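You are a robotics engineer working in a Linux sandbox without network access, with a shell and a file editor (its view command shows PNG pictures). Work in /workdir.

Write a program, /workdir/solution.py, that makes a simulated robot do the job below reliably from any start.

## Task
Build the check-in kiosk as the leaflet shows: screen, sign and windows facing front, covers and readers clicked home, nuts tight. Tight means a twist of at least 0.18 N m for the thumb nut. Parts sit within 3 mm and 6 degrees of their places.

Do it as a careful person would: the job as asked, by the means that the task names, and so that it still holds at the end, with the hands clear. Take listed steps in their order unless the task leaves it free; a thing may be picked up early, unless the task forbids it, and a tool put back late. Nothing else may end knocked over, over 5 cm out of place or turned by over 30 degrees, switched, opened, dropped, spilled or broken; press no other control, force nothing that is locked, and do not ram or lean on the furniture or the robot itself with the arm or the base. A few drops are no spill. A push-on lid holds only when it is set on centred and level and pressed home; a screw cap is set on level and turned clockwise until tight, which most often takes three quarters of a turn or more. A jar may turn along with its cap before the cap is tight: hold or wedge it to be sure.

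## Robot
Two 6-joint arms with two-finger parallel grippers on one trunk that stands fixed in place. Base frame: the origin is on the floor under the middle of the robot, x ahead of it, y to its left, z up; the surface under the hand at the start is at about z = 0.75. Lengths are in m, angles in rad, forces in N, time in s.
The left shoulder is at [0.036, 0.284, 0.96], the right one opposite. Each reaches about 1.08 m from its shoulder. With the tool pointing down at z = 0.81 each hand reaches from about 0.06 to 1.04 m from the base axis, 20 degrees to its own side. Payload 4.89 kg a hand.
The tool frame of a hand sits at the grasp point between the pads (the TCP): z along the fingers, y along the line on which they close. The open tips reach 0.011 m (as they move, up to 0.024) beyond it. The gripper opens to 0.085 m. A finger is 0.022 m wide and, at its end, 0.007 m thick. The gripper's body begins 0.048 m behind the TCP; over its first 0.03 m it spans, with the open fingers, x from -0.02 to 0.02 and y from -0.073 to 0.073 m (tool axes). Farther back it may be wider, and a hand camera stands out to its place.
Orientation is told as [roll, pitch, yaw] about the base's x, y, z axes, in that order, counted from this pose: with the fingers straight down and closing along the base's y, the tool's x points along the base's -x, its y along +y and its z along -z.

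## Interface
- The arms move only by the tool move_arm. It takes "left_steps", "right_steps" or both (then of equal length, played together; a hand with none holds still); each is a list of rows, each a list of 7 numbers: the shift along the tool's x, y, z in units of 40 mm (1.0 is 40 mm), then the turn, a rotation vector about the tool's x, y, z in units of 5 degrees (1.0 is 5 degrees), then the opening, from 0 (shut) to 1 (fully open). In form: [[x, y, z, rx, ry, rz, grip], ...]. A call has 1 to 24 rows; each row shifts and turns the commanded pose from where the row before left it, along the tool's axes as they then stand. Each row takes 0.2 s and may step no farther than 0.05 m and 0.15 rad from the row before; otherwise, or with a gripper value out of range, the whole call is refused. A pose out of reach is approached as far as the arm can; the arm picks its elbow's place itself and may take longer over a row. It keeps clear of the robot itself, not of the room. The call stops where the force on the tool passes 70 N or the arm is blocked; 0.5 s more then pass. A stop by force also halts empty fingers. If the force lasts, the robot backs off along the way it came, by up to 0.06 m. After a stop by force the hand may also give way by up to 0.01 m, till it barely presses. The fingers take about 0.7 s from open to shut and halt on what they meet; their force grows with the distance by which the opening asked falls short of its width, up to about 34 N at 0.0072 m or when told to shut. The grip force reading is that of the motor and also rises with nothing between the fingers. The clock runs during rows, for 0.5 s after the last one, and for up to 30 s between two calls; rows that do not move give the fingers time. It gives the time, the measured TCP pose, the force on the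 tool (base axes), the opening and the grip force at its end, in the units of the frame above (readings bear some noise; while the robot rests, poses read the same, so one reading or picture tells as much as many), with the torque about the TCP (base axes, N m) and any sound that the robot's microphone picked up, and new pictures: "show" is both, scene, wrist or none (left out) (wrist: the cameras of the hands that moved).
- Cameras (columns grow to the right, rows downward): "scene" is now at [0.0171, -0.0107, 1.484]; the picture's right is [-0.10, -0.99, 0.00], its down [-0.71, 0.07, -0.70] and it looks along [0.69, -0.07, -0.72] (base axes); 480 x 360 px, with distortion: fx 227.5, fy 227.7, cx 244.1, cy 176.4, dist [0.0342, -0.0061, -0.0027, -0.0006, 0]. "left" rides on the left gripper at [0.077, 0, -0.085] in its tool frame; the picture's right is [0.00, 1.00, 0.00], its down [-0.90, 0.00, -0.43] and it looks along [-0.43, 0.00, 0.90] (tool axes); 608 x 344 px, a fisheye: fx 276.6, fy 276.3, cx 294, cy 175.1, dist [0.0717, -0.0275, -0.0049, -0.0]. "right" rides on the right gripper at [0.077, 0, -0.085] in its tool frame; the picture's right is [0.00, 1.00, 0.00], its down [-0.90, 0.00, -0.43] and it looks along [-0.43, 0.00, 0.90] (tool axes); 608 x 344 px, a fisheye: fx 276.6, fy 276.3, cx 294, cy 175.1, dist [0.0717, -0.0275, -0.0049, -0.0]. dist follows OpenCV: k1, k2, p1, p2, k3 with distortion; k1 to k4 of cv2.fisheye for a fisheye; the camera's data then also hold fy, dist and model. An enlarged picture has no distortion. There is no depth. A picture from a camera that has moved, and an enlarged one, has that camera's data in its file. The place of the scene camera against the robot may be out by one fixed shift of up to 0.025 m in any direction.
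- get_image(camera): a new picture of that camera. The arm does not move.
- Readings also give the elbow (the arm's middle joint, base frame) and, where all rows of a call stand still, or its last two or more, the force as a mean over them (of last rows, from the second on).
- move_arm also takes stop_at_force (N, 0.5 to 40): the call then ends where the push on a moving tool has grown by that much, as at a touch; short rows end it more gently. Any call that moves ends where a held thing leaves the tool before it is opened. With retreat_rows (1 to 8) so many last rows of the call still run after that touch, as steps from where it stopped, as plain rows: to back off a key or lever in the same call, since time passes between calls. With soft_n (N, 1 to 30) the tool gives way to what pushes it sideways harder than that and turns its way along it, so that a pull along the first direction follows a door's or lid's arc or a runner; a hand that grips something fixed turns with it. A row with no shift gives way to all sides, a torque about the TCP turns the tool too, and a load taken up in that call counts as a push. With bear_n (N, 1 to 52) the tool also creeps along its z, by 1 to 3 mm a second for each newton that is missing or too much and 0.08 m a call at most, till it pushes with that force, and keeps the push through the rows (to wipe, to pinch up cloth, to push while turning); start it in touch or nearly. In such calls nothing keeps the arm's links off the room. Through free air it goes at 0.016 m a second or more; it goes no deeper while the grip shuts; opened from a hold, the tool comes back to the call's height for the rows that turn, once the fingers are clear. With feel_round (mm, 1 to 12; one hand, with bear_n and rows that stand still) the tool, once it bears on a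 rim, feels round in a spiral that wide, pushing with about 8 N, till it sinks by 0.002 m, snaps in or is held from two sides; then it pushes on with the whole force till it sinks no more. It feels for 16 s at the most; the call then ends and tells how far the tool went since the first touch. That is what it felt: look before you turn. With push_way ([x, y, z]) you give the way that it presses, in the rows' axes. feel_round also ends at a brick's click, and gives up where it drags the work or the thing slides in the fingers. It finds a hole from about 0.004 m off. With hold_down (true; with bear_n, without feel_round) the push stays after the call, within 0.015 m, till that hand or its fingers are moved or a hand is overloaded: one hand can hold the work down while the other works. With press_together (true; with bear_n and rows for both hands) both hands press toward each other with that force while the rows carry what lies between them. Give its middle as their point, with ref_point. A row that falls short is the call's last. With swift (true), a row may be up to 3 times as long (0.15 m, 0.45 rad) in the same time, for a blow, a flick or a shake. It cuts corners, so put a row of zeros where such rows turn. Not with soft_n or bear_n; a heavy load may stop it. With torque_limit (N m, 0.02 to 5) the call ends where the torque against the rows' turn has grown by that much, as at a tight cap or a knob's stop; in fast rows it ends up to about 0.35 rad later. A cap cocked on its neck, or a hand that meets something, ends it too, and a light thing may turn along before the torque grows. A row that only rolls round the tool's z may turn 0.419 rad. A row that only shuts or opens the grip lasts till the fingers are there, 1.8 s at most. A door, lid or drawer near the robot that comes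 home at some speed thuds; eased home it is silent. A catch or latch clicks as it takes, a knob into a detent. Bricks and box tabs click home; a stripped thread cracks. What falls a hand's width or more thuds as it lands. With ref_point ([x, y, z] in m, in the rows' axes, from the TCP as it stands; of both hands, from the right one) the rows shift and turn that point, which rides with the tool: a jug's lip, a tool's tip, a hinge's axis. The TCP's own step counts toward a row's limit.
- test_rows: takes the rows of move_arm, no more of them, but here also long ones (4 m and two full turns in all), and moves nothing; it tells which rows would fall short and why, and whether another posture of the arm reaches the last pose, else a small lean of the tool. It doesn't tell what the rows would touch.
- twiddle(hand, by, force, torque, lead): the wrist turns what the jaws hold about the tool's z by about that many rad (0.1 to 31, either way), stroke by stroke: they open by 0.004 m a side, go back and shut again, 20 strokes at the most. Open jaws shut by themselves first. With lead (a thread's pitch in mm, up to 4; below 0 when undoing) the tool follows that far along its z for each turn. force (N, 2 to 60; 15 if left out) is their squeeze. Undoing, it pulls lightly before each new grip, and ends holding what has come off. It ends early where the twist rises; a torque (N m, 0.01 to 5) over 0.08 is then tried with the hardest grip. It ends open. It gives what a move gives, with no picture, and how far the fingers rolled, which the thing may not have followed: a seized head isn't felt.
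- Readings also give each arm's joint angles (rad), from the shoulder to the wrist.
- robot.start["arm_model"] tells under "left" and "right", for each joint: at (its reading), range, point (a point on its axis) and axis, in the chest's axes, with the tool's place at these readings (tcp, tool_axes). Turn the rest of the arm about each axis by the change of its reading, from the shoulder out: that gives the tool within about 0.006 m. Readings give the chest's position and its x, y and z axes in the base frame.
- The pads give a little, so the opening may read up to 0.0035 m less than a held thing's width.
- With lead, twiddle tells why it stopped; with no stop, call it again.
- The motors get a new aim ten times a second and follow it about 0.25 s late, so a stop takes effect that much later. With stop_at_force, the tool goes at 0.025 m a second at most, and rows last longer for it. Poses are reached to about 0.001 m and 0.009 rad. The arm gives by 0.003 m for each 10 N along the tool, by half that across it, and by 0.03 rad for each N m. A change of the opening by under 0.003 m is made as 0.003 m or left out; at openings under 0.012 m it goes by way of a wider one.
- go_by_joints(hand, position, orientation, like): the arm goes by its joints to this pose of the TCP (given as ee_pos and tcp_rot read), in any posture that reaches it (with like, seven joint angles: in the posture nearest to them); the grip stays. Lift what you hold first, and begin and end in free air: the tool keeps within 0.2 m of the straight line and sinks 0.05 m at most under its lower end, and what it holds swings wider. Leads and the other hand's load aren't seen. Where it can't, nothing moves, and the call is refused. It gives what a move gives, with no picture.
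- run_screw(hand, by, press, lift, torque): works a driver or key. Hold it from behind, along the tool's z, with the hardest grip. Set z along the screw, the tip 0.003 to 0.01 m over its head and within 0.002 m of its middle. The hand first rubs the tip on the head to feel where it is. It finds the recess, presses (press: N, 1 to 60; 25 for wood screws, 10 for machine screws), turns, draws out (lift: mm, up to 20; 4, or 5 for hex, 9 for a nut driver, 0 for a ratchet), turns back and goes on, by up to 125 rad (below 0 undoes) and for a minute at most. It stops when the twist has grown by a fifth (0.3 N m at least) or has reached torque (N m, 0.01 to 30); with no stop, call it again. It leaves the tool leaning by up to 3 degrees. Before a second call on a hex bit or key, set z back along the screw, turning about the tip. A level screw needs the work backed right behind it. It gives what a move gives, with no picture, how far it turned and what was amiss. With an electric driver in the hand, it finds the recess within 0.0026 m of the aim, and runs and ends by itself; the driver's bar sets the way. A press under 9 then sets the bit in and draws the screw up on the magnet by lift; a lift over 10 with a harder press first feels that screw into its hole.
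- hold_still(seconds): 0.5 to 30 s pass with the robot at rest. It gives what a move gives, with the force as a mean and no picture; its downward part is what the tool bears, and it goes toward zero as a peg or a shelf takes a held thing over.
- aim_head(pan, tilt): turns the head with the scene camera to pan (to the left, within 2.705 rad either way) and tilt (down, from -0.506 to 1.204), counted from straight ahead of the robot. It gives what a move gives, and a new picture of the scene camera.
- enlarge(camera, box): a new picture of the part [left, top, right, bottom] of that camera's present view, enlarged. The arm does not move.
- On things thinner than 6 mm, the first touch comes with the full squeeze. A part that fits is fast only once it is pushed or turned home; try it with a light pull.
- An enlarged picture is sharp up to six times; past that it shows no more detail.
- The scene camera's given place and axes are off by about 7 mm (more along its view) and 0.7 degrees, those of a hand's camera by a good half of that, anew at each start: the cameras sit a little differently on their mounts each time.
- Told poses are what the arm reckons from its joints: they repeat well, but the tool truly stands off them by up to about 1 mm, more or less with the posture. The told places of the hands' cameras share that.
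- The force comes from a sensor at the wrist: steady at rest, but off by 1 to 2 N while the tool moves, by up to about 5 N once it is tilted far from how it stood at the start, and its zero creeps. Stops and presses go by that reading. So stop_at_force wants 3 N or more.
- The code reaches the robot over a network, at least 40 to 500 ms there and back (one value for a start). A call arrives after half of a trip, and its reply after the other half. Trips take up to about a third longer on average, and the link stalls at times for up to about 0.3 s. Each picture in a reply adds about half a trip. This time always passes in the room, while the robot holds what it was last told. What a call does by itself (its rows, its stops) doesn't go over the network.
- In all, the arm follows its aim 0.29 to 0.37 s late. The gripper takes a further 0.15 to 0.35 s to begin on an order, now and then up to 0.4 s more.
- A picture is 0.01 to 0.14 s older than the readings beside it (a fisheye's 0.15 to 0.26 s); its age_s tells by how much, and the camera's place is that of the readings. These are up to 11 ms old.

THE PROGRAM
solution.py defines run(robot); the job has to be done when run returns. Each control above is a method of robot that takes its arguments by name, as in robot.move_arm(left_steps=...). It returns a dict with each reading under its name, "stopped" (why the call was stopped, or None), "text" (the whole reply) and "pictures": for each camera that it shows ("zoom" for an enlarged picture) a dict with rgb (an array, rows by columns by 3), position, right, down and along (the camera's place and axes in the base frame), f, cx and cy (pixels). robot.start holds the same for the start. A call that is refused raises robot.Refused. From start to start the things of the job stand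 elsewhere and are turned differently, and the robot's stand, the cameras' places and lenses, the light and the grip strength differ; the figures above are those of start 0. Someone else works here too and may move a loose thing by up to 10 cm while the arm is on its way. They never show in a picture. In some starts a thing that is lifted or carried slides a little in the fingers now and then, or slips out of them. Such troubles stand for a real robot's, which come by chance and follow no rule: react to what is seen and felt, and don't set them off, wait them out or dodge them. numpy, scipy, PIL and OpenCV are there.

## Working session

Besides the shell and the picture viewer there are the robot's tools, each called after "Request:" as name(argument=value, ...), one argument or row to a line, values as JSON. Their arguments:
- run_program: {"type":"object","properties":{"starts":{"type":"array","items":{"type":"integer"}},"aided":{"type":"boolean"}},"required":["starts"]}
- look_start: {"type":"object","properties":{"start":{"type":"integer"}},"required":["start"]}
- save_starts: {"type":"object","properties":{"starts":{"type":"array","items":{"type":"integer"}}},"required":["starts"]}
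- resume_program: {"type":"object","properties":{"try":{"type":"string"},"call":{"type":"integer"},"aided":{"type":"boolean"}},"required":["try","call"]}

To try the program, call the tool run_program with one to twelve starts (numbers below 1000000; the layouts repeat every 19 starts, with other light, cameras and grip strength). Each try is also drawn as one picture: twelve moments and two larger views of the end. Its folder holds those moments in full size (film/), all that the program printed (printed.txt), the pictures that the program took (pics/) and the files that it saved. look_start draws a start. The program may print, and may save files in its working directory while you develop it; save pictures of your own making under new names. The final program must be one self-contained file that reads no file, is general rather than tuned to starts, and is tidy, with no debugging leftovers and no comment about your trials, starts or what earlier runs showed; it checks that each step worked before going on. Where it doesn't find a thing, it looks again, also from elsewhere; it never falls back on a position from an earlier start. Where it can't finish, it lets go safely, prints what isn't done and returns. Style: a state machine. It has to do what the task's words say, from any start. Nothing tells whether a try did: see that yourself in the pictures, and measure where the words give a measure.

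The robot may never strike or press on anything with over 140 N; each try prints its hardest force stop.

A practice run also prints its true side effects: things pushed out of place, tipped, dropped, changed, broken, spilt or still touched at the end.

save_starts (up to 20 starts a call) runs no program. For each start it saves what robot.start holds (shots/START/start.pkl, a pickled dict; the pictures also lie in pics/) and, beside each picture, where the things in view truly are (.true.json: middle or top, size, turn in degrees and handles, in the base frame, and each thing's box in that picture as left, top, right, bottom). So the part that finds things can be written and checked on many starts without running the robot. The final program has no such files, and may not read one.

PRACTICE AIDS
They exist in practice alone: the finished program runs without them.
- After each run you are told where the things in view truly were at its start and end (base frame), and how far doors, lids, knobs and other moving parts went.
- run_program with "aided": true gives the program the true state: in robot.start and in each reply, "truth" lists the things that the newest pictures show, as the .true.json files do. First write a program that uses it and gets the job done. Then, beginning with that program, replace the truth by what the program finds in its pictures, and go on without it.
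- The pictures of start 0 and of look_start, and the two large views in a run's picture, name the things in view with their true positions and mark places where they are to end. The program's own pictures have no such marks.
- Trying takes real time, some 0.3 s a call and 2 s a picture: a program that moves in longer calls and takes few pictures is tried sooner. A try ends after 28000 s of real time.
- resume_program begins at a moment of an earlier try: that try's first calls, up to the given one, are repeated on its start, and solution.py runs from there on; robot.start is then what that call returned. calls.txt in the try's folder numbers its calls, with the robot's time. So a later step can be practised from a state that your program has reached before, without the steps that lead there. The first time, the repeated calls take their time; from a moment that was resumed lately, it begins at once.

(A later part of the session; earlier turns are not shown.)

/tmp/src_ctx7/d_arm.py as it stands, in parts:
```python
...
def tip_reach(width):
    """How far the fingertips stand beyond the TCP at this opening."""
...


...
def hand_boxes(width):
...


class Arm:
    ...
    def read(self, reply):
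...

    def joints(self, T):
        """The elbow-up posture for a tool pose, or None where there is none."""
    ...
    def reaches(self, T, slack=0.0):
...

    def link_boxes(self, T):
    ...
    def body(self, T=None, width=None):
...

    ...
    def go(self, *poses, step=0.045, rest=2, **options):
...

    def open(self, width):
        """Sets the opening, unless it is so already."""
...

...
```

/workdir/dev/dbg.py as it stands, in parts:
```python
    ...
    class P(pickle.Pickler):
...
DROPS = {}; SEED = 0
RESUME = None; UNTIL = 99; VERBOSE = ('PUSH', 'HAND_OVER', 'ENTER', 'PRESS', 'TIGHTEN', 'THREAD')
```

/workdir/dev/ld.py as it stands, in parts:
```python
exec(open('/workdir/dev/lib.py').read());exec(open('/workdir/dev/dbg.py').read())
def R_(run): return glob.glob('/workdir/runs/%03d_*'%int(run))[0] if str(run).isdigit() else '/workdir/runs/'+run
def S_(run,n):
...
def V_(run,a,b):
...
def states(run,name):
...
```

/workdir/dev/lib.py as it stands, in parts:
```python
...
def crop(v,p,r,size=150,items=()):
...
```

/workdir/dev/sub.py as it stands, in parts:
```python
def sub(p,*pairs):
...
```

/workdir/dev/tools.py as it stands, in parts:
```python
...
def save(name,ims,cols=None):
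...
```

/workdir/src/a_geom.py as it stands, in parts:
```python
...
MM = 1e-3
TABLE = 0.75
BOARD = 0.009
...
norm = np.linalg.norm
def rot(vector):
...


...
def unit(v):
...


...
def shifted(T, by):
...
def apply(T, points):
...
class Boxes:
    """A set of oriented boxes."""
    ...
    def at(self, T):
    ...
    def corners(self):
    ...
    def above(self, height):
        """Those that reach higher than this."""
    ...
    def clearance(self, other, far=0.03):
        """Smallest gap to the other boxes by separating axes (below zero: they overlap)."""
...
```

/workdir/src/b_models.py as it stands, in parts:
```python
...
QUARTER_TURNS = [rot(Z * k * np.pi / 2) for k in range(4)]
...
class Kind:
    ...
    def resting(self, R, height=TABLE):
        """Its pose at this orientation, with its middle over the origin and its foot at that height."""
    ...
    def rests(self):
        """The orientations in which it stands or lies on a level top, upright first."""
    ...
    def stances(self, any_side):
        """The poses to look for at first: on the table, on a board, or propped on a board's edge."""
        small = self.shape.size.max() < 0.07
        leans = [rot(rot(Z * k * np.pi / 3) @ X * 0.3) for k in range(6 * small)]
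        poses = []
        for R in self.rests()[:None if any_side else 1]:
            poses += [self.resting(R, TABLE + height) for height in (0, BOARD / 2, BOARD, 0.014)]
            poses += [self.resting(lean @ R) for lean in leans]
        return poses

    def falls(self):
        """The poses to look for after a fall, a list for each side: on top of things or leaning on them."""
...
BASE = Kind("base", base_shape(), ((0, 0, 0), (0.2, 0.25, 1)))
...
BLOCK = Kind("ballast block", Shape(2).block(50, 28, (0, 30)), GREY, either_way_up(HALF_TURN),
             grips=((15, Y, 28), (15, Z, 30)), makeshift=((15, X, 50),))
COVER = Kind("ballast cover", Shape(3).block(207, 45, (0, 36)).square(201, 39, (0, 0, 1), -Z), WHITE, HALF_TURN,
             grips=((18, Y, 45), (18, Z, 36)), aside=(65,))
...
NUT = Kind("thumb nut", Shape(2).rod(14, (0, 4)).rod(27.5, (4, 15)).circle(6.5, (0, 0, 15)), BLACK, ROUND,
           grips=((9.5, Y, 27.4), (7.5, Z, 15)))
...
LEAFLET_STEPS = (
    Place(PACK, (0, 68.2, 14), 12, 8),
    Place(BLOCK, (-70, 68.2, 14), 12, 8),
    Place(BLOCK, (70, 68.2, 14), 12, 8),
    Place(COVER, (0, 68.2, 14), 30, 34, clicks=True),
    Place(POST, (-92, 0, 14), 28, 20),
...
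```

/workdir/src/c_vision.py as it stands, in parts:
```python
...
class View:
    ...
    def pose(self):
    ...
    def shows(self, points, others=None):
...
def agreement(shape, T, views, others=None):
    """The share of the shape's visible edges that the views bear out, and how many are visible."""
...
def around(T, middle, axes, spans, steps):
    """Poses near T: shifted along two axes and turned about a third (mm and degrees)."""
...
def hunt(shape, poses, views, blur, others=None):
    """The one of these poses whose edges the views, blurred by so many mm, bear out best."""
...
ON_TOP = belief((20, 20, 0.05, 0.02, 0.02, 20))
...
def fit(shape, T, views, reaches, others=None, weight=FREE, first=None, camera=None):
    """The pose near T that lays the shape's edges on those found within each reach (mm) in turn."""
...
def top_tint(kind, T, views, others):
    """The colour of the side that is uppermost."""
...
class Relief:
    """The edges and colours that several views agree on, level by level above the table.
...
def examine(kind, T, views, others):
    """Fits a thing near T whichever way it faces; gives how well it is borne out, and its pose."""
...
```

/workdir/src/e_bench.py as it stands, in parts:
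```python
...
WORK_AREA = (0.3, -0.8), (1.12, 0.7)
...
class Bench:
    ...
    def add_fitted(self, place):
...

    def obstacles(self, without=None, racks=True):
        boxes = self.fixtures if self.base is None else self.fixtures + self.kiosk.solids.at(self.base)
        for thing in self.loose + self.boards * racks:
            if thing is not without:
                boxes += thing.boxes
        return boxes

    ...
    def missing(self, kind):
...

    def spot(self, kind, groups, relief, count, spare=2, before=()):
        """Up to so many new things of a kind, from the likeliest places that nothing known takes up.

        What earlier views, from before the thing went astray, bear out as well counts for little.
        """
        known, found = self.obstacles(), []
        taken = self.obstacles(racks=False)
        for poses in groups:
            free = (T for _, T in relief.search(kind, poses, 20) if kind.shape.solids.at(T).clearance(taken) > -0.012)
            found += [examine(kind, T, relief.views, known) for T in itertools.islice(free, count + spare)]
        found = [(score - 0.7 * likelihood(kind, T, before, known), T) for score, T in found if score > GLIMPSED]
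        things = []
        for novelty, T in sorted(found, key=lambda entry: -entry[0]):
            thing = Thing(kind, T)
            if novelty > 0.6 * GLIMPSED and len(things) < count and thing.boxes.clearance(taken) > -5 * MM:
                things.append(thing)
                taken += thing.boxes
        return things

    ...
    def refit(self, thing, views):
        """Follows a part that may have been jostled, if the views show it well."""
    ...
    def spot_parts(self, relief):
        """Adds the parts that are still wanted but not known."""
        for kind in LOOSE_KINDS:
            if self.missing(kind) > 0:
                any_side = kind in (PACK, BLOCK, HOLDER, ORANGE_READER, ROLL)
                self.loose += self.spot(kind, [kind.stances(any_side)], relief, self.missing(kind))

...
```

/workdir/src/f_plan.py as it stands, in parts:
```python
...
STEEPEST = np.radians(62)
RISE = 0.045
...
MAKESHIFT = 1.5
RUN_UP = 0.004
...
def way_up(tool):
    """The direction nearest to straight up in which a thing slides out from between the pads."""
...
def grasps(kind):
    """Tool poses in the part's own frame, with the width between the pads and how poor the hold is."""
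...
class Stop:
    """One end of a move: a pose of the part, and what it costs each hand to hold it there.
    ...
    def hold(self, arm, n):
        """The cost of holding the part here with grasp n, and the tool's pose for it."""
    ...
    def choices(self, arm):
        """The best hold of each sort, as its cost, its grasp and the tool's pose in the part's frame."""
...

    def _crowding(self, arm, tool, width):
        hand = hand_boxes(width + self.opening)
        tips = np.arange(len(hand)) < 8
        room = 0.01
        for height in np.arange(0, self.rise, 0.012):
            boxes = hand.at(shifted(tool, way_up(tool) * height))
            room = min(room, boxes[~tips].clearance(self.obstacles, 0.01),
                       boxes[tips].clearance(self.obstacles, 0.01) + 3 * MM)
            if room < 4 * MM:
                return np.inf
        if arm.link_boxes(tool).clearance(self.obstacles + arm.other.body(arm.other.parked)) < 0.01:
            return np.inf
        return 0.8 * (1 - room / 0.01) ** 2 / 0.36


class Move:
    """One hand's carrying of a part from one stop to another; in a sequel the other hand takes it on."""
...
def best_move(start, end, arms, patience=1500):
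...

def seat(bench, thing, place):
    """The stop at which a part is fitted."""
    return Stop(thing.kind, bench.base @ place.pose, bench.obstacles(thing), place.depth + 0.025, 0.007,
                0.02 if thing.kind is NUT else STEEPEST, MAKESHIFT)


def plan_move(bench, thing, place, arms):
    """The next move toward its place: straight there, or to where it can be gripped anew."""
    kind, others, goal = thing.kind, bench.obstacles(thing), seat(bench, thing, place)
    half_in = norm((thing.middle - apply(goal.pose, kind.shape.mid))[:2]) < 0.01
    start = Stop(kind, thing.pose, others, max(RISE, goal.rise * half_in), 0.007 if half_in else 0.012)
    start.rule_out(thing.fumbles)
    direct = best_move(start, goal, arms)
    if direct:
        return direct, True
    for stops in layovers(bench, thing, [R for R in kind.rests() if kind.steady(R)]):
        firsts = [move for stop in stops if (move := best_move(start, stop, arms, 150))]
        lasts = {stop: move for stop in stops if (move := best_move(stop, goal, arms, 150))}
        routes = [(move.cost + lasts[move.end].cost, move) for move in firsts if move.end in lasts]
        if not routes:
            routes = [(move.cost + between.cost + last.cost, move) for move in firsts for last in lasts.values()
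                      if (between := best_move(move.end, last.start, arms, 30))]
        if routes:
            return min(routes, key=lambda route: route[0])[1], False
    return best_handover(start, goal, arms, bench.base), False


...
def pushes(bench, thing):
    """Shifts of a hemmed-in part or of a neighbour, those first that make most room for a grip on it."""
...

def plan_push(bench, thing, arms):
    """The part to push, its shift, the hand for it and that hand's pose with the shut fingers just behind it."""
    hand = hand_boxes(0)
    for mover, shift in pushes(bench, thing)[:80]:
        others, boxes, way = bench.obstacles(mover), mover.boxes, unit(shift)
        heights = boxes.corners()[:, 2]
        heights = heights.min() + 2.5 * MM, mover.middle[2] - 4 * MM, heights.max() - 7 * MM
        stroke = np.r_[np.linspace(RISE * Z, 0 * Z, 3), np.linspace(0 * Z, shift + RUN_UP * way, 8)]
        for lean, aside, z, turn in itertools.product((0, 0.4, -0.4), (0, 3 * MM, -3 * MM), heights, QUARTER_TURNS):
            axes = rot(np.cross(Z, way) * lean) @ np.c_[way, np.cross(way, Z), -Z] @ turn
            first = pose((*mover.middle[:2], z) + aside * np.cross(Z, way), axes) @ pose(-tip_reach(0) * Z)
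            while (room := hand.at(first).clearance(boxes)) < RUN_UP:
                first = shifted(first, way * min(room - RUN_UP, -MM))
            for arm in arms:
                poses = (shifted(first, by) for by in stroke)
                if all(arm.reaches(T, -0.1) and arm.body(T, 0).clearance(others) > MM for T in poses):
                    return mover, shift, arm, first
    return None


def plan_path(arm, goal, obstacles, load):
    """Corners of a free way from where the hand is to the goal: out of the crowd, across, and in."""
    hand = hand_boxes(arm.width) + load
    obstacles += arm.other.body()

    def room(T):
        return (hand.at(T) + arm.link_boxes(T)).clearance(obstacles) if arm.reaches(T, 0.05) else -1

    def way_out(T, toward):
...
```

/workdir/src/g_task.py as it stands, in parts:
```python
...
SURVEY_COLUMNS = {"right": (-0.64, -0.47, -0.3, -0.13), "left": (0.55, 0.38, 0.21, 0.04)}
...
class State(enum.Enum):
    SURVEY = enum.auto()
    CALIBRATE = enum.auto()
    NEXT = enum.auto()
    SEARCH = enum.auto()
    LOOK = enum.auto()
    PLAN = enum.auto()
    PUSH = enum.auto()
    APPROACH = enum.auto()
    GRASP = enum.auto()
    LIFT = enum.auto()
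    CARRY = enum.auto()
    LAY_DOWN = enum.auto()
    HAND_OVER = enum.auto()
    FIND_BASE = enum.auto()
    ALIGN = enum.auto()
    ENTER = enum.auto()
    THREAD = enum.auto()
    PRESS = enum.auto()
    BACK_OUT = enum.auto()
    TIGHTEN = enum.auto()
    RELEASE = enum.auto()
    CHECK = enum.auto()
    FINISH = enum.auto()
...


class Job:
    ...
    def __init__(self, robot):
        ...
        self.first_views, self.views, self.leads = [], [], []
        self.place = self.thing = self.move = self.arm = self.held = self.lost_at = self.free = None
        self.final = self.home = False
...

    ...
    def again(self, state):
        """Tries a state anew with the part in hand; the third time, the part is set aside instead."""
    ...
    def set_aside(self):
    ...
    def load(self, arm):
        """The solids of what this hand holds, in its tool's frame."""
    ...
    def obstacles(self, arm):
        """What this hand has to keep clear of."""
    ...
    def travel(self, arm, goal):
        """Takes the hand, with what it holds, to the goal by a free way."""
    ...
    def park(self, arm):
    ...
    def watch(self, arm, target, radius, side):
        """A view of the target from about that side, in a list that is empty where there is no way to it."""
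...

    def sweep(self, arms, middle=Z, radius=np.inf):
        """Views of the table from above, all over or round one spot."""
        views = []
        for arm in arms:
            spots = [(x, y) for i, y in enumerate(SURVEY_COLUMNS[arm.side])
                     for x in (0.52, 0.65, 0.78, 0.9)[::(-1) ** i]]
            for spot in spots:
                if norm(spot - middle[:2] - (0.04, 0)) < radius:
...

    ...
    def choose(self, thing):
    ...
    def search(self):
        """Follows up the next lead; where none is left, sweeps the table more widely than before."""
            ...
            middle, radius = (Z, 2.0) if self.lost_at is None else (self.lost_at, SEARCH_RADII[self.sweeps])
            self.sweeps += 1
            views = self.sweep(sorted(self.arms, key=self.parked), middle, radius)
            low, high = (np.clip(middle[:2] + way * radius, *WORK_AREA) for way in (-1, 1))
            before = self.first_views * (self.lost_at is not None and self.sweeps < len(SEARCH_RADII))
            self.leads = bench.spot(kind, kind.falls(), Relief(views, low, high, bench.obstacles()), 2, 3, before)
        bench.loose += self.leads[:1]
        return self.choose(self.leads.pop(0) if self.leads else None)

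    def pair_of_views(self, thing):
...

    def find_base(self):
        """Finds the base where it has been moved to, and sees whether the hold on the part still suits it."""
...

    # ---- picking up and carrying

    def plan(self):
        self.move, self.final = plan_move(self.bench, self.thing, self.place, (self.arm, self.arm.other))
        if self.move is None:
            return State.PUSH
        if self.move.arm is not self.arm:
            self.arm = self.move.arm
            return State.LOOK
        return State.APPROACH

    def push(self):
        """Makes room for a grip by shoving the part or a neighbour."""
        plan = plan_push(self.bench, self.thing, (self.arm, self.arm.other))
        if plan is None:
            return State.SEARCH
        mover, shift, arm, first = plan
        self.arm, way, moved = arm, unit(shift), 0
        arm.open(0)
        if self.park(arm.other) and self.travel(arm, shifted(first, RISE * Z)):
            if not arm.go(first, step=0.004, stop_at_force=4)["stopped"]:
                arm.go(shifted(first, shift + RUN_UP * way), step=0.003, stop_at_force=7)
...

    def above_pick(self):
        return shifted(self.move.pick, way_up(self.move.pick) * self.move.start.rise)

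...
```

```bash
cd /workdir && cat > /tmp/t.py <<'E'
exec(open('/workdir/dev/ld.py').read())
st0=pickle.load(open('shots/12/start.pkl','rb'));print(st0['arm_model']['left']['range'],st0['arm_model']['right']['range'])
run='033_start31'
job,st=S_(run,689);b=job.bench;th=job.thing;place=job.place;k=place.kind;g=seat(b,th,place)
rows=[]
for n in np.flatnonzero(np.isfinite(g.least)):
    tool=g.tools[0,n];w=g.widths[n]
    hand=hand_boxes(w+g.opening);room=min(hand.at(shifted(tool,way_up(tool)*h))[np.arange(len(hand))>=8].clearance(g.obstacles,.02) for h in np.arange(0,g.rise,.012))
    if room<0.002: continue
    out=[]
    for arm in job.arms:
        x,z=tool[:3,0]*arm.mirror,tool[:3,2]*arm.mirror
        UPPER_ARM=.525;j=arm.joints(tool);UPPER_ARM=.425
        out.append('%s roll %.2f stretch %.3f link %.3f'%(arm.side[0],j['roll'],j['stretch'],arm.link_boxes(tool).clearance(g.obstacles)) if j else '-')
    rows.append((tuple(tool[:3,2].round(2)),tuple(tool[:3,0].round(1)),room,g.poorness[n],out))
seen=set()
for r in sorted(rows,key=lambda r:(r[0],r[1],r[3]-200*min(r[2],.006))):
    if r[:2] not in seen: seen.add(r[:2]);print(np.array(r[0]),np.array(r[1]),'room %.4f poor %.1f'%r[2:4],r[4])
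E
OMP_NUM_THREADS=1 python /tmp/t.py
```

```text
[[-2.96706, 2.96706], [-1.65806, 1.95477], [0.0, 0.0], [0.03491, 2.86234], [-1.15192, 4.76475], [-2.96706, 2.96706], [-3.05433, 3.05433]] [[-2.96706, 2.96706], [-1.65806, 1.95477], [0.0, 0.0], [0.03491, 2.86234], [-1.15192, 4.76475], [-2.96706, 2.96706], [-3.05433, 3.05433]]
[-0.59  0.12 -0.79] [-0.8  0.2  0.6] room 0.0090 poor 0.5 ['-', 'l roll -0.03 stretch 0.899 link 0.030']
[-0.49  0.1  -0.87] [-0.8  0.2  0.5] room 0.0191 poor 0.1 ['-', 'l roll -0.03 stretch 0.873 link 0.030']
[-0.37  0.08 -0.92] [-0.9  0.2  0.4] room 0.0063 poor 0.2 ['r roll 0.55 stretch 0.895 link 0.030', 'l roll -0.04 stretch 0.842 link 0.030']
[-0.37  0.08 -0.92] [ 0.9 -0.2 -0.4] room 0.0056 poor 1.0 ['r roll -2.59 stretch 0.889 link 0.030', 'l roll 3.10 stretch 0.833 link 0.030']
[-0.25  0.05 -0.97] [-0.9  0.2  0.3] room 0.0056 poor 1.2 ['r roll 0.57 stretch 0.881 link 0.030', 'l roll -0.04 stretch 0.823 link 0.030']
[-0.25  0.05 -0.97] [ 0.9 -0.2 -0.3] room 0.0062 poor 0.2 ['r roll -2.56 stretch 0.867 link 0.030', 'l roll 3.10 stretch 0.804 link 0.030']
[-0.18 -0.85 -0.5 ] [-0.1 -0.5  0.9] room 0.0140 poor 0.2 ['-', 'l roll -1.15 stretch 0.718 link 0.030']
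[-0.18 -0.85 -0.5 ] [ 0.1  0.5 -0.9] room 0.0071 poor 0.2 ['-', 'l roll 2.00 stretch 0.718 link 0.030']
[-0.16 -0.78 -0.61] [-0.1 -0.6  0.8] room 0.0122 poor 0.1 ['-', 'l roll -1.25 stretch 0.714 link 0.030']
[-0.16 -0.78 -0.61] [ 0.1  0.6 -0.8] room 0.0122 poor 0.1 ['-', 'l roll 1.89 stretch 0.714 link 0.030']
[-0.14 -0.69 -0.71] [-0.1 -0.7  0.7] room 0.0123 poor 0.1 ['-', 'l roll -1.33 stretch 0.712 link 0.030']
[-0.14 -0.69 -0.71] [ 0.1  0.7 -0.7] room 0.0123 poor 0.1 ['-', 'l roll 1.81 stretch 0.712 link 0.030']
[-0.13  0.03 -0.99] [ 1.  -0.2 -0.1] room 0.0118 poor 0.1 ['r roll -2.53 stretch 0.839 link 0.030', 'l roll 3.10 stretch 0.768 link 0.030']
[-0.12 -0.6  -0.79] [-0.2 -0.8  0.6] room 0.0122 poor 0.1 ['-', 'l roll -1.39 stretch 0.712 link 0.030']
[-0.12 -0.6  -0.79] [ 0.2  0.8 -0.6] room 0.0123 poor 0.1 ['-', 'l roll 1.75 stretch 0.712 link 0.030']
[-0.1  -0.49 -0.87] [-0.2 -0.8  0.5] room 0.0122 poor 0.1 ['-', 'l roll -1.44 stretch 0.714 link 0.030']
[-0.1  -0.49 -0.87] [ 0.2  0.8 -0.5] room 0.0123 poor 0.1 ['-', 'l roll 1.70 stretch 0.714 link 0.030']
[-0.08 -0.38 -0.92] [-0.2 -0.9  0.4] room 0.0123 poor 0.1 ['r roll -0.81 stretch 0.890 link 0.030', 'l roll -1.49 stretch 0.717 link 0.030']
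[-0.08 -0.38 -0.92] [ 0.2  0.9 -0.4] room 0.0123 poor 0.1 ['r roll 2.33 stretch 0.890 link 0.030', 'l roll 1.65 stretch 0.717 link 0.030']
[-0.05 -0.25 -0.97] [-0.2 -0.9  0.3] room 0.0123 poor 0.1 ['r roll -0.86 stretch 0.864 link 0.030', 'l roll -1.53 stretch 0.721 link 0.029']
[-0.05 -0.25 -0.97] [ 0.2  0.9 -0.3] room 0.0123 poor 0.1 ['r roll 2.28 stretch 0.864 link 0.030', 'l roll 1.61 stretch 0.721 link 0.029']
[-0.03 -0.13 -0.99] [-0.2 -1.   0.1] room 0.0123 poor 0.1 ['r roll -0.90 stretch 0.839 link 0.030', 'l roll -1.58 stretch 0.727 link 0.027']
[-0.03 -0.13 -0.99] [ 0.2  1.  -0.1] room 0.0123 poor 0.1 ['r roll 2.24 stretch 0.839 link 0.030', 'l roll 1.57 stretch 0.727 link 0.027']
[ 0. -0. -1.] [-0.2 -1.   0. ] room 0.0123 poor 0.1 ['r roll -0.93 stretch 0.814 link 0.030', 'l roll -1.62 stretch 0.733 link 0.027']
[ 0. -0. -1.] [ 0.2  1.  -0. ] room 0.0123 poor 0.1 ['r roll 2.21 stretch 0.814 link 0.030', 'l roll 1.53 stretch 0.733 link 0.027']
[ 0. -0. -1.] [ 1.  -0.2  0. ] room 0.0050 poor 0.3 ['r roll -2.50 stretch 0.818 link 0.030', 'l roll 3.10 stretch 0.738 link 0.027']
[ 0.03  0.13 -0.99] [-0.2 -1.  -0.1] room 0.0123 poor 0.1 ['r roll -0.96 stretch 0.790 link 0.026', 'l roll -1.66 stretch 0.740 link 0.020']
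[ 0.03  0.13 -0.99] [0.2 1.  0.1] room 0.0123 poor 0.1 ['r roll 2.19 stretch 0.790 link 0.026', 'l roll 1.49 stretch 0.740 link 0.020']
[ 0.05  0.25 -0.97] [-0.2 -0.9 -0.3] room 0.0140 poor 0.1 ['r roll -0.97 stretch 0.768 link 0.015', 'l roll -1.70 stretch 0.748 link 0.016']
[ 0.05  0.25 -0.97] [0.2 0.9 0.3] room 0.0140 poor 0.1 ['r roll 2.17 stretch 0.768 link 0.015', 'l roll 1.44 stretch 0.748 link 0.016']
[ 0.08  0.37 -0.92] [-0.2 -0.9 -0.4] room 0.0140 poor 0.1 ['r roll -0.99 stretch 0.747 link 0.002', 'l roll -1.74 stretch 0.757 link 0.017']
[ 0.08  0.37 -0.92] [0.2 0.9 0.4] room 0.0140 poor 0.1 ['r roll 2.16 stretch 0.747 link 0.002', 'l roll 1.40 stretch 0.757 link 0.017']
[ 0.1   0.49 -0.87] [-0.2 -0.8 -0.5] room 0.0123 poor 0.1 ['r roll -0.99 stretch 0.728 link 0.007', 'l roll -1.79 stretch 0.766 link 0.008']
[ 0.1   0.49 -0.87] [0.2 0.8 0.5] room 0.0123 poor 0.1 ['r roll 2.15 stretch 0.728 link 0.007', 'l roll 1.35 stretch 0.766 link 0.008']
[ 0.13  0.59 -0.79] [-0.2 -0.8 -0.6] room 0.0123 poor 0.1 ['r roll -0.98 stretch 0.712 link -0.010', 'l roll -1.85 stretch 0.776 link -0.005']
[ 0.13  0.59 -0.79] [0.2 0.8 0.6] room 0.0123 poor 0.1 ['r roll 2.16 stretch 0.712 link -0.010', 'l roll 1.29 stretch 0.776 link -0.005']
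[ 0.15  0.69 -0.71] [-0.1 -0.7 -0.7] room 0.0071 poor 0.3 ['r roll -0.97 stretch 0.694 link 0.010', 'l roll -1.93 stretch 0.791 link -0.009']
[ 0.15  0.69 -0.71] [0.1 0.7 0.7] room 0.0123 poor 0.1 ['r roll 2.18 stretch 0.700 link -0.000', 'l roll 1.22 stretch 0.786 link -0.019']
[ 0.16  0.78 -0.61] [-0.1 -0.6 -0.8] room 0.0038 poor 1.0 ['r roll -0.92 stretch 0.689 link 0.014', 'l roll -2.01 stretch 0.800 link -0.012']
[ 0.16  0.78 -0.61] [0.1 0.6 0.8] room 0.0122 poor 0.1 ['r roll 2.22 stretch 0.693 link 0.005', 'l roll 1.14 stretch 0.797 link -0.033']
[ 0.18  0.85 -0.5 ] [0.1 0.5 0.9] room 0.0090 poor 0.3 ['r roll 2.29 stretch 0.694 link 0.012', 'l roll 1.03 stretch 0.808 link -0.039']
```

```bash
cd /workdir && cat > /tmp/t.py <<'E'
exec(open('/workdir/dev/ld.py').read())
run='033_start33'
job,st=S_(run,167);b=job.bench;V=V_(run,168,233);k=BLOCK;P=np.array([0.43,-0.378,0.769])
print(len(V),[(x.kind.name,x.middle) for x in b.boards+b.loose if norm(x.middle-P)<.2])
vs=[v for v in job.first_views if v.shows(P[None])[0]];print(len(vs))
for name,views,known,groups in (('survey',job.first_views,Boxes(),[k.stances(True)]),('search',V,b.obstacles(),k.falls())):
    relief=Relief(views,*WORK_AREA,known)
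    for poses in groups:
        c=relief.search(k,poses,20);taken=b.obstacles(racks=False)
        for i,(s,T) in enumerate(c):
            if k.shape.solids.at(T).clearance(taken) > -0.012:
                m=apply(T,k.shape.mid);e=examine(k,T,views,b.obstacles());print(name,i,int(s),m,'%.2f'%e[0],'<<<' if norm(m-P)<.02 else '')
save('a',[crop(v,P,.06,300) for v in vs],4)
E
OMP_NUM_THREADS=1 python /tmp/t.py
```

```text
32 [('small parts board', array([ 0.604, -0.462,  0.77 ])), ('label roll', array([ 0.553, -0.396,  0.774])), ('thumb nut', array([ 0.492, -0.422,  0.767])), ('thumb nut', array([ 0.475, -0.479,  0.768]))]
4
survey 0 203 [ 0.54  -0.634  0.765] 0.69 
survey 16 154 [ 1.058 -0.636  0.775] 0.31 
search 3 171 [0.426 0.18  0.79 ] 0.21 
search 4 171 [0.424 0.15  0.78 ] 0.29 
search 6 168 [0.424 0.166 0.78 ] 0.31 
search 7 168 [0.424 0.126 0.78 ] 0.34 
search 12 162 [ 0.51  -0.004  0.79 ] 0.22 
search 17 156 [0.612 0.168 0.79 ] 0.13 
search 18 156 [0.444 0.166 0.79 ] 0.18 
search 4 170 [0.424 0.158 0.779] 0.33 
search 5 170 [0.424 0.138 0.779] 0.21 
search 17 157 [ 0.508 -0.004  0.789] 0.20 
search 0 218 [0.436 0.21  0.791] 0.26 
search 1 214 [0.434 0.176 0.79 ] 0.30 
search 2 209 [0.436 0.194 0.791] 0.27 
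search 3 207 [0.434 0.16  0.79 ] 0.28 
search 4 206 [0.436 0.226 0.791] 0.28 
search 5 203 [0.436 0.132 0.791] 0.31 
search 6 198 [0.436 0.244 0.791] 0.29 
search 7 198 [0.436 0.116 0.791] 0.32 
search 8 185 [0.436 0.1   0.791] 0.29 
search 11 179 [0.432 0.146 0.79 ] 0.27 
search 12 176 [0.434 0.258 0.79 ] 0.32 
search 14 172 [1.096 0.394 0.791] 0.27 
search 17 166 [0.436 0.08  0.791] 0.28 
```

View /workdir/v/a.png

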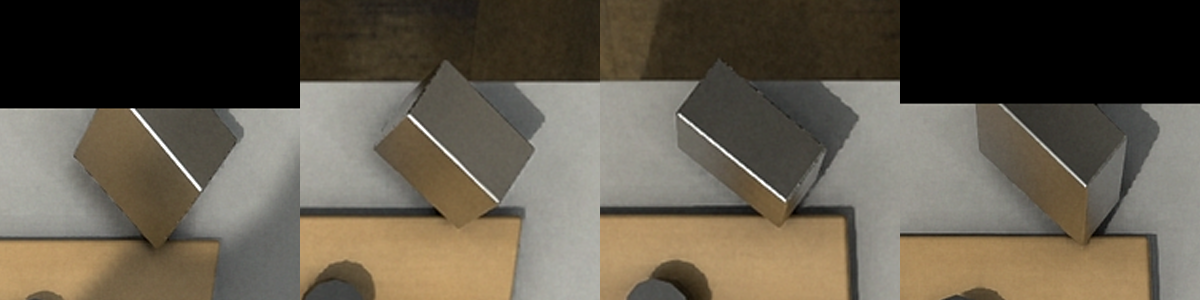

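```bash
cd /workdir && cat > /tmp/t.py <<'E'
exec(open('/workdir/dev/ld.py').read())
run='033_start33'
job,st=S_(run,167);b=job.bench;V=V_(run,168,233);k=BLOCK;P=np.array([0.43,-0.378,0.769])
def stances(self,tilts):
    leans = [rot(rot(Z * k * np.pi / 3) @ X * t) for k in range(6) for t in tilts]
    poses=[]
    for R in self.rests():
        poses += [self.resting(R, TABLE + height) for height in (0, BOARD / 2, BOARD, 0.014)]
        poses += [self.resting(lean @ R) for lean in leans]
    return poses
for name,views,known,groups in (('survey',job.first_views,Boxes(),[k.stances(True),stances(k,(.25,.5))]),('search',V,b.obstacles(),k.falls())):
    relief=Relief(views,*WORK_AREA,known)
    for poses in groups:
        t0=time.time();c=relief.search(k,poses,300);taken=b.obstacles(racks=False);j=0;print(name,len(poses),'%.0fs'%(time.time()-t0))
        for i,(s,T) in enumerate(c):
            if k.shape.solids.at(T).clearance(taken) > -0.012:
                m=apply(T,k.shape.mid);j+=1
                if norm(m-P)<.02: t0=time.time();e=examine(k,T,views,b.obstacles());print('  ',i,j,int(s),m,'%.2f'%e[0],top_tint(k,e[1],views,b.obstacles()),agreement(k.shape,e[1],views),'%.1fs'%(time.time()-t0))
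E
OMP_NUM_THREADS=1 python /tmp/t.py
```

```text
survey 30 9s
   31 3 131 [ 0.422 -0.372  0.774] 0.46 [ 0.057 -0.067 -0.433] (np.float64(0.438248412248256), 367) 0.2s
survey 48 7s
   21 3 148 [ 0.428 -0.378  0.77 ] 0.67 [ 0.058 -0.069 -0.428] (np.float64(0.6492096095176194), 518) 0.2s
   226 100 102 [ 0.42  -0.366  0.771] 0.36 [ 0.054 -0.064 -0.441] (np.float64(0.36292566663875614), 406) 0.1s
   298 138 95 [ 0.42 -0.39  0.77] 0.17 [ 0.062 -0.075 -0.46 ] (np.float64(0.28321002401993584), 448) 0.2s
search 33 13s
   58 19 137 [ 0.43  -0.378  0.772] 0.66 [ 0.058 -0.068 -0.342] (np.float64(0.6663802602014393), 491) 0.2s
   214 122 109 [ 0.42  -0.368  0.78 ] 0.41 [ 0.056 -0.065 -0.343] (np.float64(0.3896232930145253), 345) 0.1s
search 33 4s
   65 23 136 [ 0.428 -0.378  0.772] 0.65 [ 0.059 -0.07  -0.343] (np.float64(0.6493832701137782), 493) 0.2s
search 37 4s
   173 90 116 [ 0.434 -0.364  0.78 ] 0.18 [ 0.032 -0.028 -0.296] (np.float64(0.18615076888450802), 465) 0.2s
```

```bash
cd /workdir && cat > /tmp/e.py <<'E'
exec(open('/workdir/dev/sub.py').read())
between('src/f_plan.py','def plan_push','def plan_path','''def fingers_behind(boxes, points, shift, arms, others, riders=Boxes()):
    """A hand, and its pose with the shut fingers just behind the boxes, to push them through one of these points.

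    The riders move along with the boxes.
    """
    hand, way = hand_boxes(0), unit(shift)
    stroke = [(by, others + riders) for by in np.linspace(RISE * Z, 0 * Z, 3)]
    stroke += [(by, others) for by in np.linspace(0 * Z, shift + RUN_UP * way, 8)]
    for lean, point, turn in itertools.product((0, 0.4, -0.4), points, QUARTER_TURNS):
        axes = rot(np.cross(Z, way) * lean) @ np.c_[way, np.cross(way, Z), -Z] @ turn
        first = pose(point, axes) @ pose(-tip_reach(0) * Z)
        while (room := hand.at(first).clearance(boxes)) < RUN_UP:
            first = shifted(first, way * min(room - RUN_UP, -MM))
        for arm in arms:
            poses = ((shifted(first, by), obstacles) for by, obstacles in stroke)
            if all(arm.reaches(T, -0.1) and arm.body(T, 0).clearance(obstacles) > MM for T, obstacles in poses):
                return arm, first
    return None


def plan_push(bench, thing, arms):
    """The part to push, its shift, the hand for it and where that hand begins."""
    for mover, shift in pushes(bench, thing)[:80]:
        heights = mover.boxes.corners()[:, 2]
        points = [(*mover.middle[:2], z) + aside * MM * np.cross(Z, unit(shift)) for aside in (0, 3, -3)
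                  for z in (heights.min() + 2.5 * MM, mover.middle[2] - 4 * MM, heights.max() - 7 * MM)]
        if found := fingers_behind(mover.boxes, points, shift, arms, bench.obstacles(mover)):
            return mover, shift, *found
    return None


def plan_drag(bench, thing, place, arms):
    """A short shift of the kiosk that brings a place within reach, the hand for it and where that hand begins."""
    kiosk, others = bench.kiosk.solids.at(bench.base), bench.obstacles(kiosk=False)
    handles = [(BASE, bench.base)] + [(COVER, bench.base @ fitted.pose) for fitted in bench.fitted if fitted.kind is COVER]
    options = []
    for turn, far in itertools.product(QUARTER_TURNS, (0.025, 0.04)):
        shift = bench.base[:3, :3] @ turn @ X * far
        goal = seat(bench, thing, place, shift)
        if kiosk.at(pose(shift + 2 * MM * Z)).clearance(others) > MM:
            options += [(cost, shift) for arm in arms for cost, _, _ in sorted(goal.choices(arm), key=lambda c: c[0])[:1]]
    for (_, shift), (kind, T) in itertools.product(sorted(options, key=lambda option: option[0]), handles):
        handle = kind.body.at(T)
        if found := fingers_behind(handle, handle.mid - 3 * MM * Z, shift, arms, others, kiosk):
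            return shift, *found
    return None


''')
between('src/f_plan.py','def seat','def plan_move','''def seat(bench, thing, place, shift=0 * Z):
    """The stop at which a part is fitted, with the kiosk where it is or so far from there."""
    base = shifted(bench.base, shift)
    others = bench.obstacles(thing, kiosk=False) + bench.kiosk.solids.at(base)
    return Stop(thing.kind, base @ place.pose, others, place.depth + 0.025, 0.007,
                0.02 if thing.kind is NUT else STEEPEST, MAKESHIFT)


''')
sub('src/e_bench.py','''    def obstacles(self, without=None, racks=True):
        boxes = self.fixtures if self.base is None else self.fixtures + self.kiosk.solids.at(self.base)
''','''    def obstacles(self, without=None, racks=True, kiosk=True):
        boxes = self.fixtures + (self.kiosk.solids.at(self.base) if kiosk and self.base is not None else Boxes())
''',
'''def spot(self, kind, groups, relief, count, spare=2, before=()):''','''def spot(self, kind, groups, relief, count, tries, before=()):''',
'''relief.search(kind, poses, 20) if kind''','''relief.search(kind, poses, 300) if kind''',
'''itertools.islice(free, count + spare)''','''itertools.islice(free, tries)''',
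'''self.spot(kind, [kind.stances(any_side)], relief, self.missing(kind))''','''self.spot(kind, [kind.stances(any_side)], relief, self.missing(kind), 12 if any_side else 4)''')
sub('src/b_models.py','''leans = [rot(rot(Z * k * np.pi / 3) @ X * 0.3) for k in range(6 * small)]''','''leans = [rot(rot(Z * k * np.pi / 3) @ X * lean) for k in range(6 * small) for lean in (0.25, 0.5)]''')
sub('src/g_task.py','''bench.obstacles()), 2, 3, before)''','''bench.obstacles()), 2,
                                    12 * self.sweeps, before)''',
'''    def sweep(self, arms, middle=Z, radius=np.inf):
        """Views of the table from above, all over or round one spot."""
        views = []
        for arm in arms:
            spots = [(x, y) for i, y in enumerate(SURVEY_COLUMNS[arm.side])
                     for x in (0.52, 0.65, 0.78, 0.9)[::(-1) ** i]]
''','''    def sweep(self, arms, middle=Z, radius=np.inf):
        """Views of the table from above, all over or round one spot; every other sweep looks from in between."""
        views, between = [], self.sweeps % 2
        for arm in arms:
            spots = [(x - 0.08 * between, y + 0.04 * between) for i, y in enumerate(SURVEY_COLUMNS[arm.side])
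                     for x in (0.52, 0.65, 0.78, 0.9)[::(-1) ** i]]
''',
'''            self.sweeps += 1
            views = self.sweep(sorted(self.arms, key=self.parked), middle, radius)
''','''            views = self.sweep(sorted(self.arms, key=self.parked), middle, radius)
            self.sweeps += 1
''',
'''    PUSH = enum.auto()
''','''    PUSH = enum.auto()
    DRAG = enum.auto()
''',
'''        if self.move is None:
            return State.PUSH
''','''        if self.move is None:
            goal = seat(self.bench, self.thing, self.place)
            return State.PUSH if any(goal.choices(arm) for arm in self.arms) else State.DRAG
''')
between('src/g_task.py','    def find_base','    # ---- picking up','''    def locate_base(self, arm):
        bench, middle = self.bench, self.bench.base[:3, 3]
        toward = unit((arm.shoulder - middle) * (1, 1, 0))
        views = [view for turn in (-1, 0, 1) for view in self.watch(arm, middle, 0.3, rot(Z * turn) @ toward + 1.4 * Z)]
        T = hunt(bench.kiosk, around(bench.base, middle, (X, Y, Z), (112, 112, 30), (4, 4, 2)), views, 2)
        T = fit(bench.kiosk, T, views, (5, 4, 3, 2, 1.5, 1), weight=ON_TOP)
        bench.base = max((bench.base, T), key=lambda T: agreement(bench.kiosk, T, views)[0])

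    def find_base(self):
        """Finds the base where it has been moved to, and sees whether the hold on the part still suits it."""
        self.locate_base(self.arm.other)
        self.move = Move(0, self.arm, self.move.n, self.move.start, seat(self.bench, self.thing, self.place))
        return self.set_aside() if self.move.put is None else self.again(State.CARRY)

''')
between('src/g_task.py','    def push(self)','    def above_pick','''    def shove(self, shift, arm, first, force):
        """Pushes with the shut fingers from that pose on; gives how far the pushed thing went."""
        self.arm, way, moved = arm, unit(shift), 0
        arm.open(0)
        if self.park(arm.other) and self.travel(arm, shifted(first, RISE * Z)):
            if not arm.go(first, step=0.004, stop_at_force=4)["stopped"]:
                arm.go(shifted(first, shift + RUN_UP * way), step=0.003, stop_at_force=force)
                moved = max((arm.tool - first)[:3, 3] @ way - RUN_UP, 0)
                arm.go(shifted(arm.tool, -way * RUN_UP), step=0.002, rest=0)
            arm.go(shifted(arm.tool, RISE * Z), step=0.008)
        return way * moved

    def push(self):
        """Makes room for a grip by shoving the part or a neighbour."""
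        plan = plan_push(self.bench, self.thing, (self.arm, self.arm.other))
        if plan is None:
            return State.SEARCH
        mover, shift = plan[:2]
        moved = self.shove(*plan[1:], force=7)
        mover.pose, mover.felt, self.thing.fumbles = shifted(mover.pose, moved), False, []
        mover.jams += [unit(shift)] * bool(norm(moved) < 0.7 * norm(shift))
        if mover is not self.thing:
            self.bench.refit(mover, self.pair_of_views(mover))
        return State.LOOK

    def drag(self):
        """Slides the kiosk a little where no hand can hold the part at its place."""
        plan = plan_drag(self.bench, self.thing, self.place, self.arms)
        if plan is None:
            return State.GIVE_UP
        self.bench.base = shifted(self.bench.base, self.shove(*plan, force=25))
        self.locate_base(self.arm)
        return self.choose(self.thing)

''')
E
python /tmp/e.py; cat > /tmp/t.py <<'E'
exec(open('/workdir/dev/ld.py').read())
run='033_start31'
job,st=S_(run,633);b=job.bench;th=job.thing;t0=time.time()
p=plan_drag(b,th,job.place,job.arms);print(p and (p[0],p[1].side,p[2]),time.time()-t0)
b.base=shifted(b.base,p[0])
for place in LEAFLET_STEPS[14:]:
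    k=place.kind;th=[x for x in b.loose if x.kind is k][0];t0=time.time();m,f=plan_move(b,th,place,job.arms);print(k.name,m and (m.cost,m.arm.side,f),time.time()-t0)
    b.loose.remove(th);b.add_fitted(place)
E
OMP_NUM_THREADS=1 python /tmp/t.py
```

```text
(array([-0.008, -0.039,  0.   ]), 'left', array([[-0.188, -0.979, -0.08 ,  0.715],
       [-0.901,  0.205, -0.381,  0.195],
       [ 0.391, -0.   , -0.921,  0.8  ],
       [ 0.   ,  0.   ,  0.   ,  1.   ]])) 10.211997509002686
orange reader None 37.31734323501587
blue reader (np.float64(0.6520171512168765), 'right', True) 2.1768438816070557
printer cover (np.float64(0.6088147153022154), 'right', True) 2.2802672386169434
stylus (np.float64(1.5382105552611613), 'left', True) 4.14176607131958
```

```bash
cd /workdir && cat > /tmp/e.py <<'E'
exec(open('/workdir/dev/sub.py').read())
sub('src/f_plan.py','''def plan_move(bench, thing, place, arms):
    """The next move toward its place: straight there, or to where it can be gripped anew."""
    kind, others, goal = thing.kind, bench.obstacles(thing), seat(bench, thing, place)
''','''def plan_move(bench, thing, goal, arms):
    """The next move toward the goal, and whether it is the last: straight there, or to where it is gripped anew."""
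    kind, others = thing.kind, bench.obstacles(thing)
''',
'''        goal = seat(bench, thing, place, shift)
        if kiosk.at(pose(shift + 2 * MM * Z)).clearance(others) > MM:
            options += [(cost, shift) for arm in arms for cost, _, _ in sorted(goal.choices(arm), key=lambda c: c[0])[:1]]
''','''        if kiosk.at(pose(shift + 2 * MM * Z)).clearance(others) > MM:
            cost = seat(bench, thing, place, shift).easiest(arms)
            options += [(cost, shift)] * bool(cost < np.inf)
''',
'''    def _crowding''','''    def easiest(self, arms):
        """What the best hold of all costs."""
        return min((choice[0] for arm in arms for choice in self.choices(arm)), default=np.inf)

    def _crowding''')
between('src/g_task.py','    def plan(self)','    def shove','''    def plan(self):
        bench, thing, arms = self.bench, self.thing, (self.arm, self.arm.other)
        goal, self.haul = seat(bench, thing, self.place), None
        if goal.easiest(arms) == np.inf:
            self.haul = plan_drag(bench, thing, self.place, arms)
            if self.haul is None:
                return State.GIVE_UP
            goal = seat(bench, thing, self.place, self.haul[0])
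        self.move, self.final = plan_move(bench, thing, goal, arms)
        if self.move is None:
            return State.PUSH
        if self.haul and (self.final or self.move.sequel):
            return State.DRAG
        if self.move.arm is not self.arm:
            self.arm = self.move.arm
            return State.LOOK
        return State.APPROACH

''')
between('src/g_task.py','        plan = plan_drag(self.bench','        self.locate_base(self.arm)\n','''        self.bench.base = shifted(self.bench.base, self.shove(*self.haul, force=25))
''')
sub('src/g_task.py','self.lost_at = self.free = None','self.lost_at = self.free = self.haul = None')
sub('dev/dbg.py',"VERBOSE = ('PUSH',","VERBOSE = ('PUSH', 'DRAG',")
E
python /tmp/e.py; grep -n plan_move dev/*.py | cut -c1-120; cat > /tmp/t.py <<'E'
exec(open('/workdir/dev/ld.py').read())
run='033_start31'
job,st=S_(run,633);b=job.bench;th=job.thing;t0=time.time();bench=b;place=job.place
kiosk, others = bench.kiosk.solids.at(bench.base), bench.obstacles(kiosk=False)
for turn, far in itertools.product(QUARTER_TURNS, (0.025, 0.04)):
    shift = bench.base[:3, :3] @ turn @ X * far
    print(shift,kiosk.at(pose(shift + 2 * MM * Z)).clearance(others),seat(bench, th, place, shift).easiest(job.arms))
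t0=time.time();print(job.plan(),time.time()-t0,job.move and (job.move.cost,job.final,job.move.end.pose))
E
OMP_NUM_THREADS=1 python /tmp/t.py
```

```text
dev/t4.py:11:            t0=time.time();m,final=plan_move(b,x,place,arms)
dev/t5.py:22:    m,final=plan_move(b,thing,job.place,arms)
[ 0.005  0.024 -0.   ] 0.0010690712214678488 inf
[ 0.008  0.039 -0.   ] 0.0007777781131207763 inf
[-0.024  0.005 -0.   ] 0.001064080632973946 1.2657471549930597
[-0.039  0.008 -0.   ] 0.001040932853149018 1.1819250165072344
[-0.005 -0.024  0.   ] 0.0011362493105631366 1.2703410058748519
[-0.008 -0.039  0.   ] 0.0011564027372917007 1.1893650276754246
[ 0.024 -0.005  0.   ] -0.012842615991451242 inf
[ 0.039 -0.008  0.   ] -0.025114348070280772 inf
State.PUSH 48.545891523361206 None
```

```bash
cd /workdir && cat > /tmp/e.py <<'E'
exec(open('/workdir/dev/sub.py').read())
between('src/f_plan.py','    def easiest','    def _crowding','''    def easiest(self, arms):
        """Works out what each grasp truly costs at the least; gives that of the best one."""
        for n in np.flatnonzero(np.isfinite(self.least)):
            self.least[n] = min(self.hold(arm, n)[0] for arm in arms)
        return (self.least + self.poorness).min()

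''')
sub('src/f_plan.py','''    direct = best_move(start, goal, arms)
    if direct:
''','''    if start.easiest(arms) == np.inf:
        return None, False
    if direct := best_move(start, goal, arms):
''',
'''kiosk.at(pose(shift + 2 * MM * Z)).clearance(others) > MM''','''kiosk.at(pose(shift)).clearance(others.above(TABLE + MM)) > 2 * MM''')
sub('src/g_task.py','''            goal = seat(bench, thing, self.place, self.haul[0])
''','''            goal = seat(bench, thing, self.place, self.haul[0])
            goal.easiest(arms)
''')
sub('dev/t5.py','plan_move(b,thing,job.place,arms)','plan_move(b,thing,(lambda g:(g.easiest(arms),g)[1])(seat(b,thing,job.place)),arms)')
E
python /tmp/e.py; cat > /tmp/t.py <<'E'
exec(open('/workdir/dev/ld.py').read())
run='033_start31'
job,st=S_(run,633);t0=time.time();print(job.plan(),time.time()-t0,job.move and (job.move.cost,job.final,job.move.end.pose))
for a,b in states('033_start22','PLAN'):
    job,st=S_('033_start22',a)
    if st is not State.PLAN: st=State.PLAN
    t0=time.time();s=job.plan();print(job.place.kind.name,len(grasps(job.place.kind)[0]),s.name,'%.1fs %.2f'%(time.time()-t0,job.move.cost))
E
OMP_NUM_THREADS=1 python /tmp/t.py; grep PLAN runs/033_start22/log.txt | awk '{printf "%s ", $5}'
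```

```text
State.APPROACH 16.93068265914917 (np.float64(2.080282097685669), False, array([[-0.707,  0.   , -0.707,  0.618],
       [-0.707,  0.   ,  0.707, -0.205],
       [ 0.   ,  1.   ,  0.   ,  0.773],
       [ 0.   ,  0.   ,  0.   ,  1.   ]]))
power pack 2910 APPROACH 6.5s 0.51
ballast block 2910 APPROACH 4.5s 0.59
ballast block 2910 APPROACH 4.1s 0.50
ballast cover 5266 APPROACH 8.6s 0.31
post 8094 APPROACH 17.6s 0.21
post 8094 APPROACH 9.0s 0.30
sill 2433 APPROACH 5.0s 1.36
tablet 6240 APPROACH 11.8s 0.23
rail 5822 APPROACH 8.5s 0.60
thumb nut 1066 APPROACH 4.9s 0.72
thumb nut 1066 APPROACH 4.0s 0.56
sign 11276 APPROACH 10.2s 0.26
stylus holder 2450 APPROACH 5.1s 0.49
label roll 1146 APPROACH 17.6s 0.51
orange reader 7872 APPROACH 6.9s 0.34
orange reader 7872 APPROACH 6.0s 2.79
orange reader 7872 APPROACH 8.7s 0.39
blue reader 7726 APPROACH 8.5s 0.46
printer cover 12096 APPROACH 8.9s 0.48
stylus 3567 APPROACH 23.4s 0.55
0.5 0.6 0.5 0.3 0.2 0.3 1.4 0.2 0.6 0.7 0.6 0.3 0.5 0.5 0.3 2.8 0.4 0.5 0.5 0.6 
```

```bash
cd /workdir && cat > /tmp/e.py <<'E'
exec(open('/workdir/dev/sub.py').read())
sub('src/f_plan.py','''    if start.easiest(arms) == np.inf:
        return None, False
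    if direct := best_move(start, goal, arms):
        return direct, True
''','''    direct = best_move(start, goal, arms, 500)
    if not direct and goal.easiest(arms) + start.easiest(arms) == np.inf:
        return None, False
    if direct := direct or best_move(start, goal, arms):
        return direct, True
''')
between('src/g_task.py','    def plan(self)','        if self.move is None:\n            return State.PUSH','''    def plan(self):
        bench, thing, arms = self.bench, self.thing, (self.arm, self.arm.other)
        goal, self.haul = seat(bench, thing, self.place), None
        self.move, self.final = plan_move(bench, thing, goal, arms)
        if self.move is None and goal.easiest(arms) == np.inf:
            self.haul = plan_drag(bench, thing, self.place, arms)
            if self.haul is None:
                return State.GIVE_UP
            self.move, self.final = plan_move(bench, thing, seat(bench, thing, self.place, self.haul[0]), arms)
''')
sub('dev/t5.py','(lambda g:(g.easiest(arms),g)[1])(seat(b,thing,job.place))','seat(b,thing,job.place)')
E
python /tmp/e.py; OMP_NUM_THREADS=1 python /tmp/t.py;  ./dev.sh "RESUME=[(('033_start31',622),99),(('033_start33',167),4)]"
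```

```text
State.APPROACH 17.985058546066284 (np.float64(2.080282097685669), False, array([[-0.707,  0.   , -0.707,  0.618],
       [-0.707,  0.   ,  0.707, -0.205],
       [ 0.   ,  1.   ,  0.   ,  0.773],
       [ 0.   ,  0.   ,  0.   ,  1.   ]]))
power pack 2910 APPROACH 0.6s 0.51
ballast block 2910 APPROACH 0.6s 0.59
ballast block 2910 APPROACH 0.1s 0.50
ballast cover 5266 APPROACH 1.4s 0.31
post 8094 APPROACH 4.6s 0.21
post 8094 APPROACH 0.0s 0.30
sill 2433 APPROACH 1.3s 1.36
tablet 6240 APPROACH 2.8s 0.23
rail 5822 APPROACH 4.2s 0.60
thumb nut 1066 APPROACH 0.6s 0.72
thumb nut 1066 APPROACH 0.1s 0.56
sign 11276 APPROACH 2.2s 0.26
stylus holder 2450 APPROACH 0.5s 0.49
label roll 1146 APPROACH 0.4s 0.51
orange reader 7872 APPROACH 6.6s 0.34
orange reader 7872 APPROACH 6.4s 2.79
orange reader 7872 APPROACH 0.1s 0.39
blue reader 7726 APPROACH 1.8s 0.46
printer cover 12096 APPROACH 1.7s 0.48
stylus 3567 APPROACH 1.0s 0.55
```

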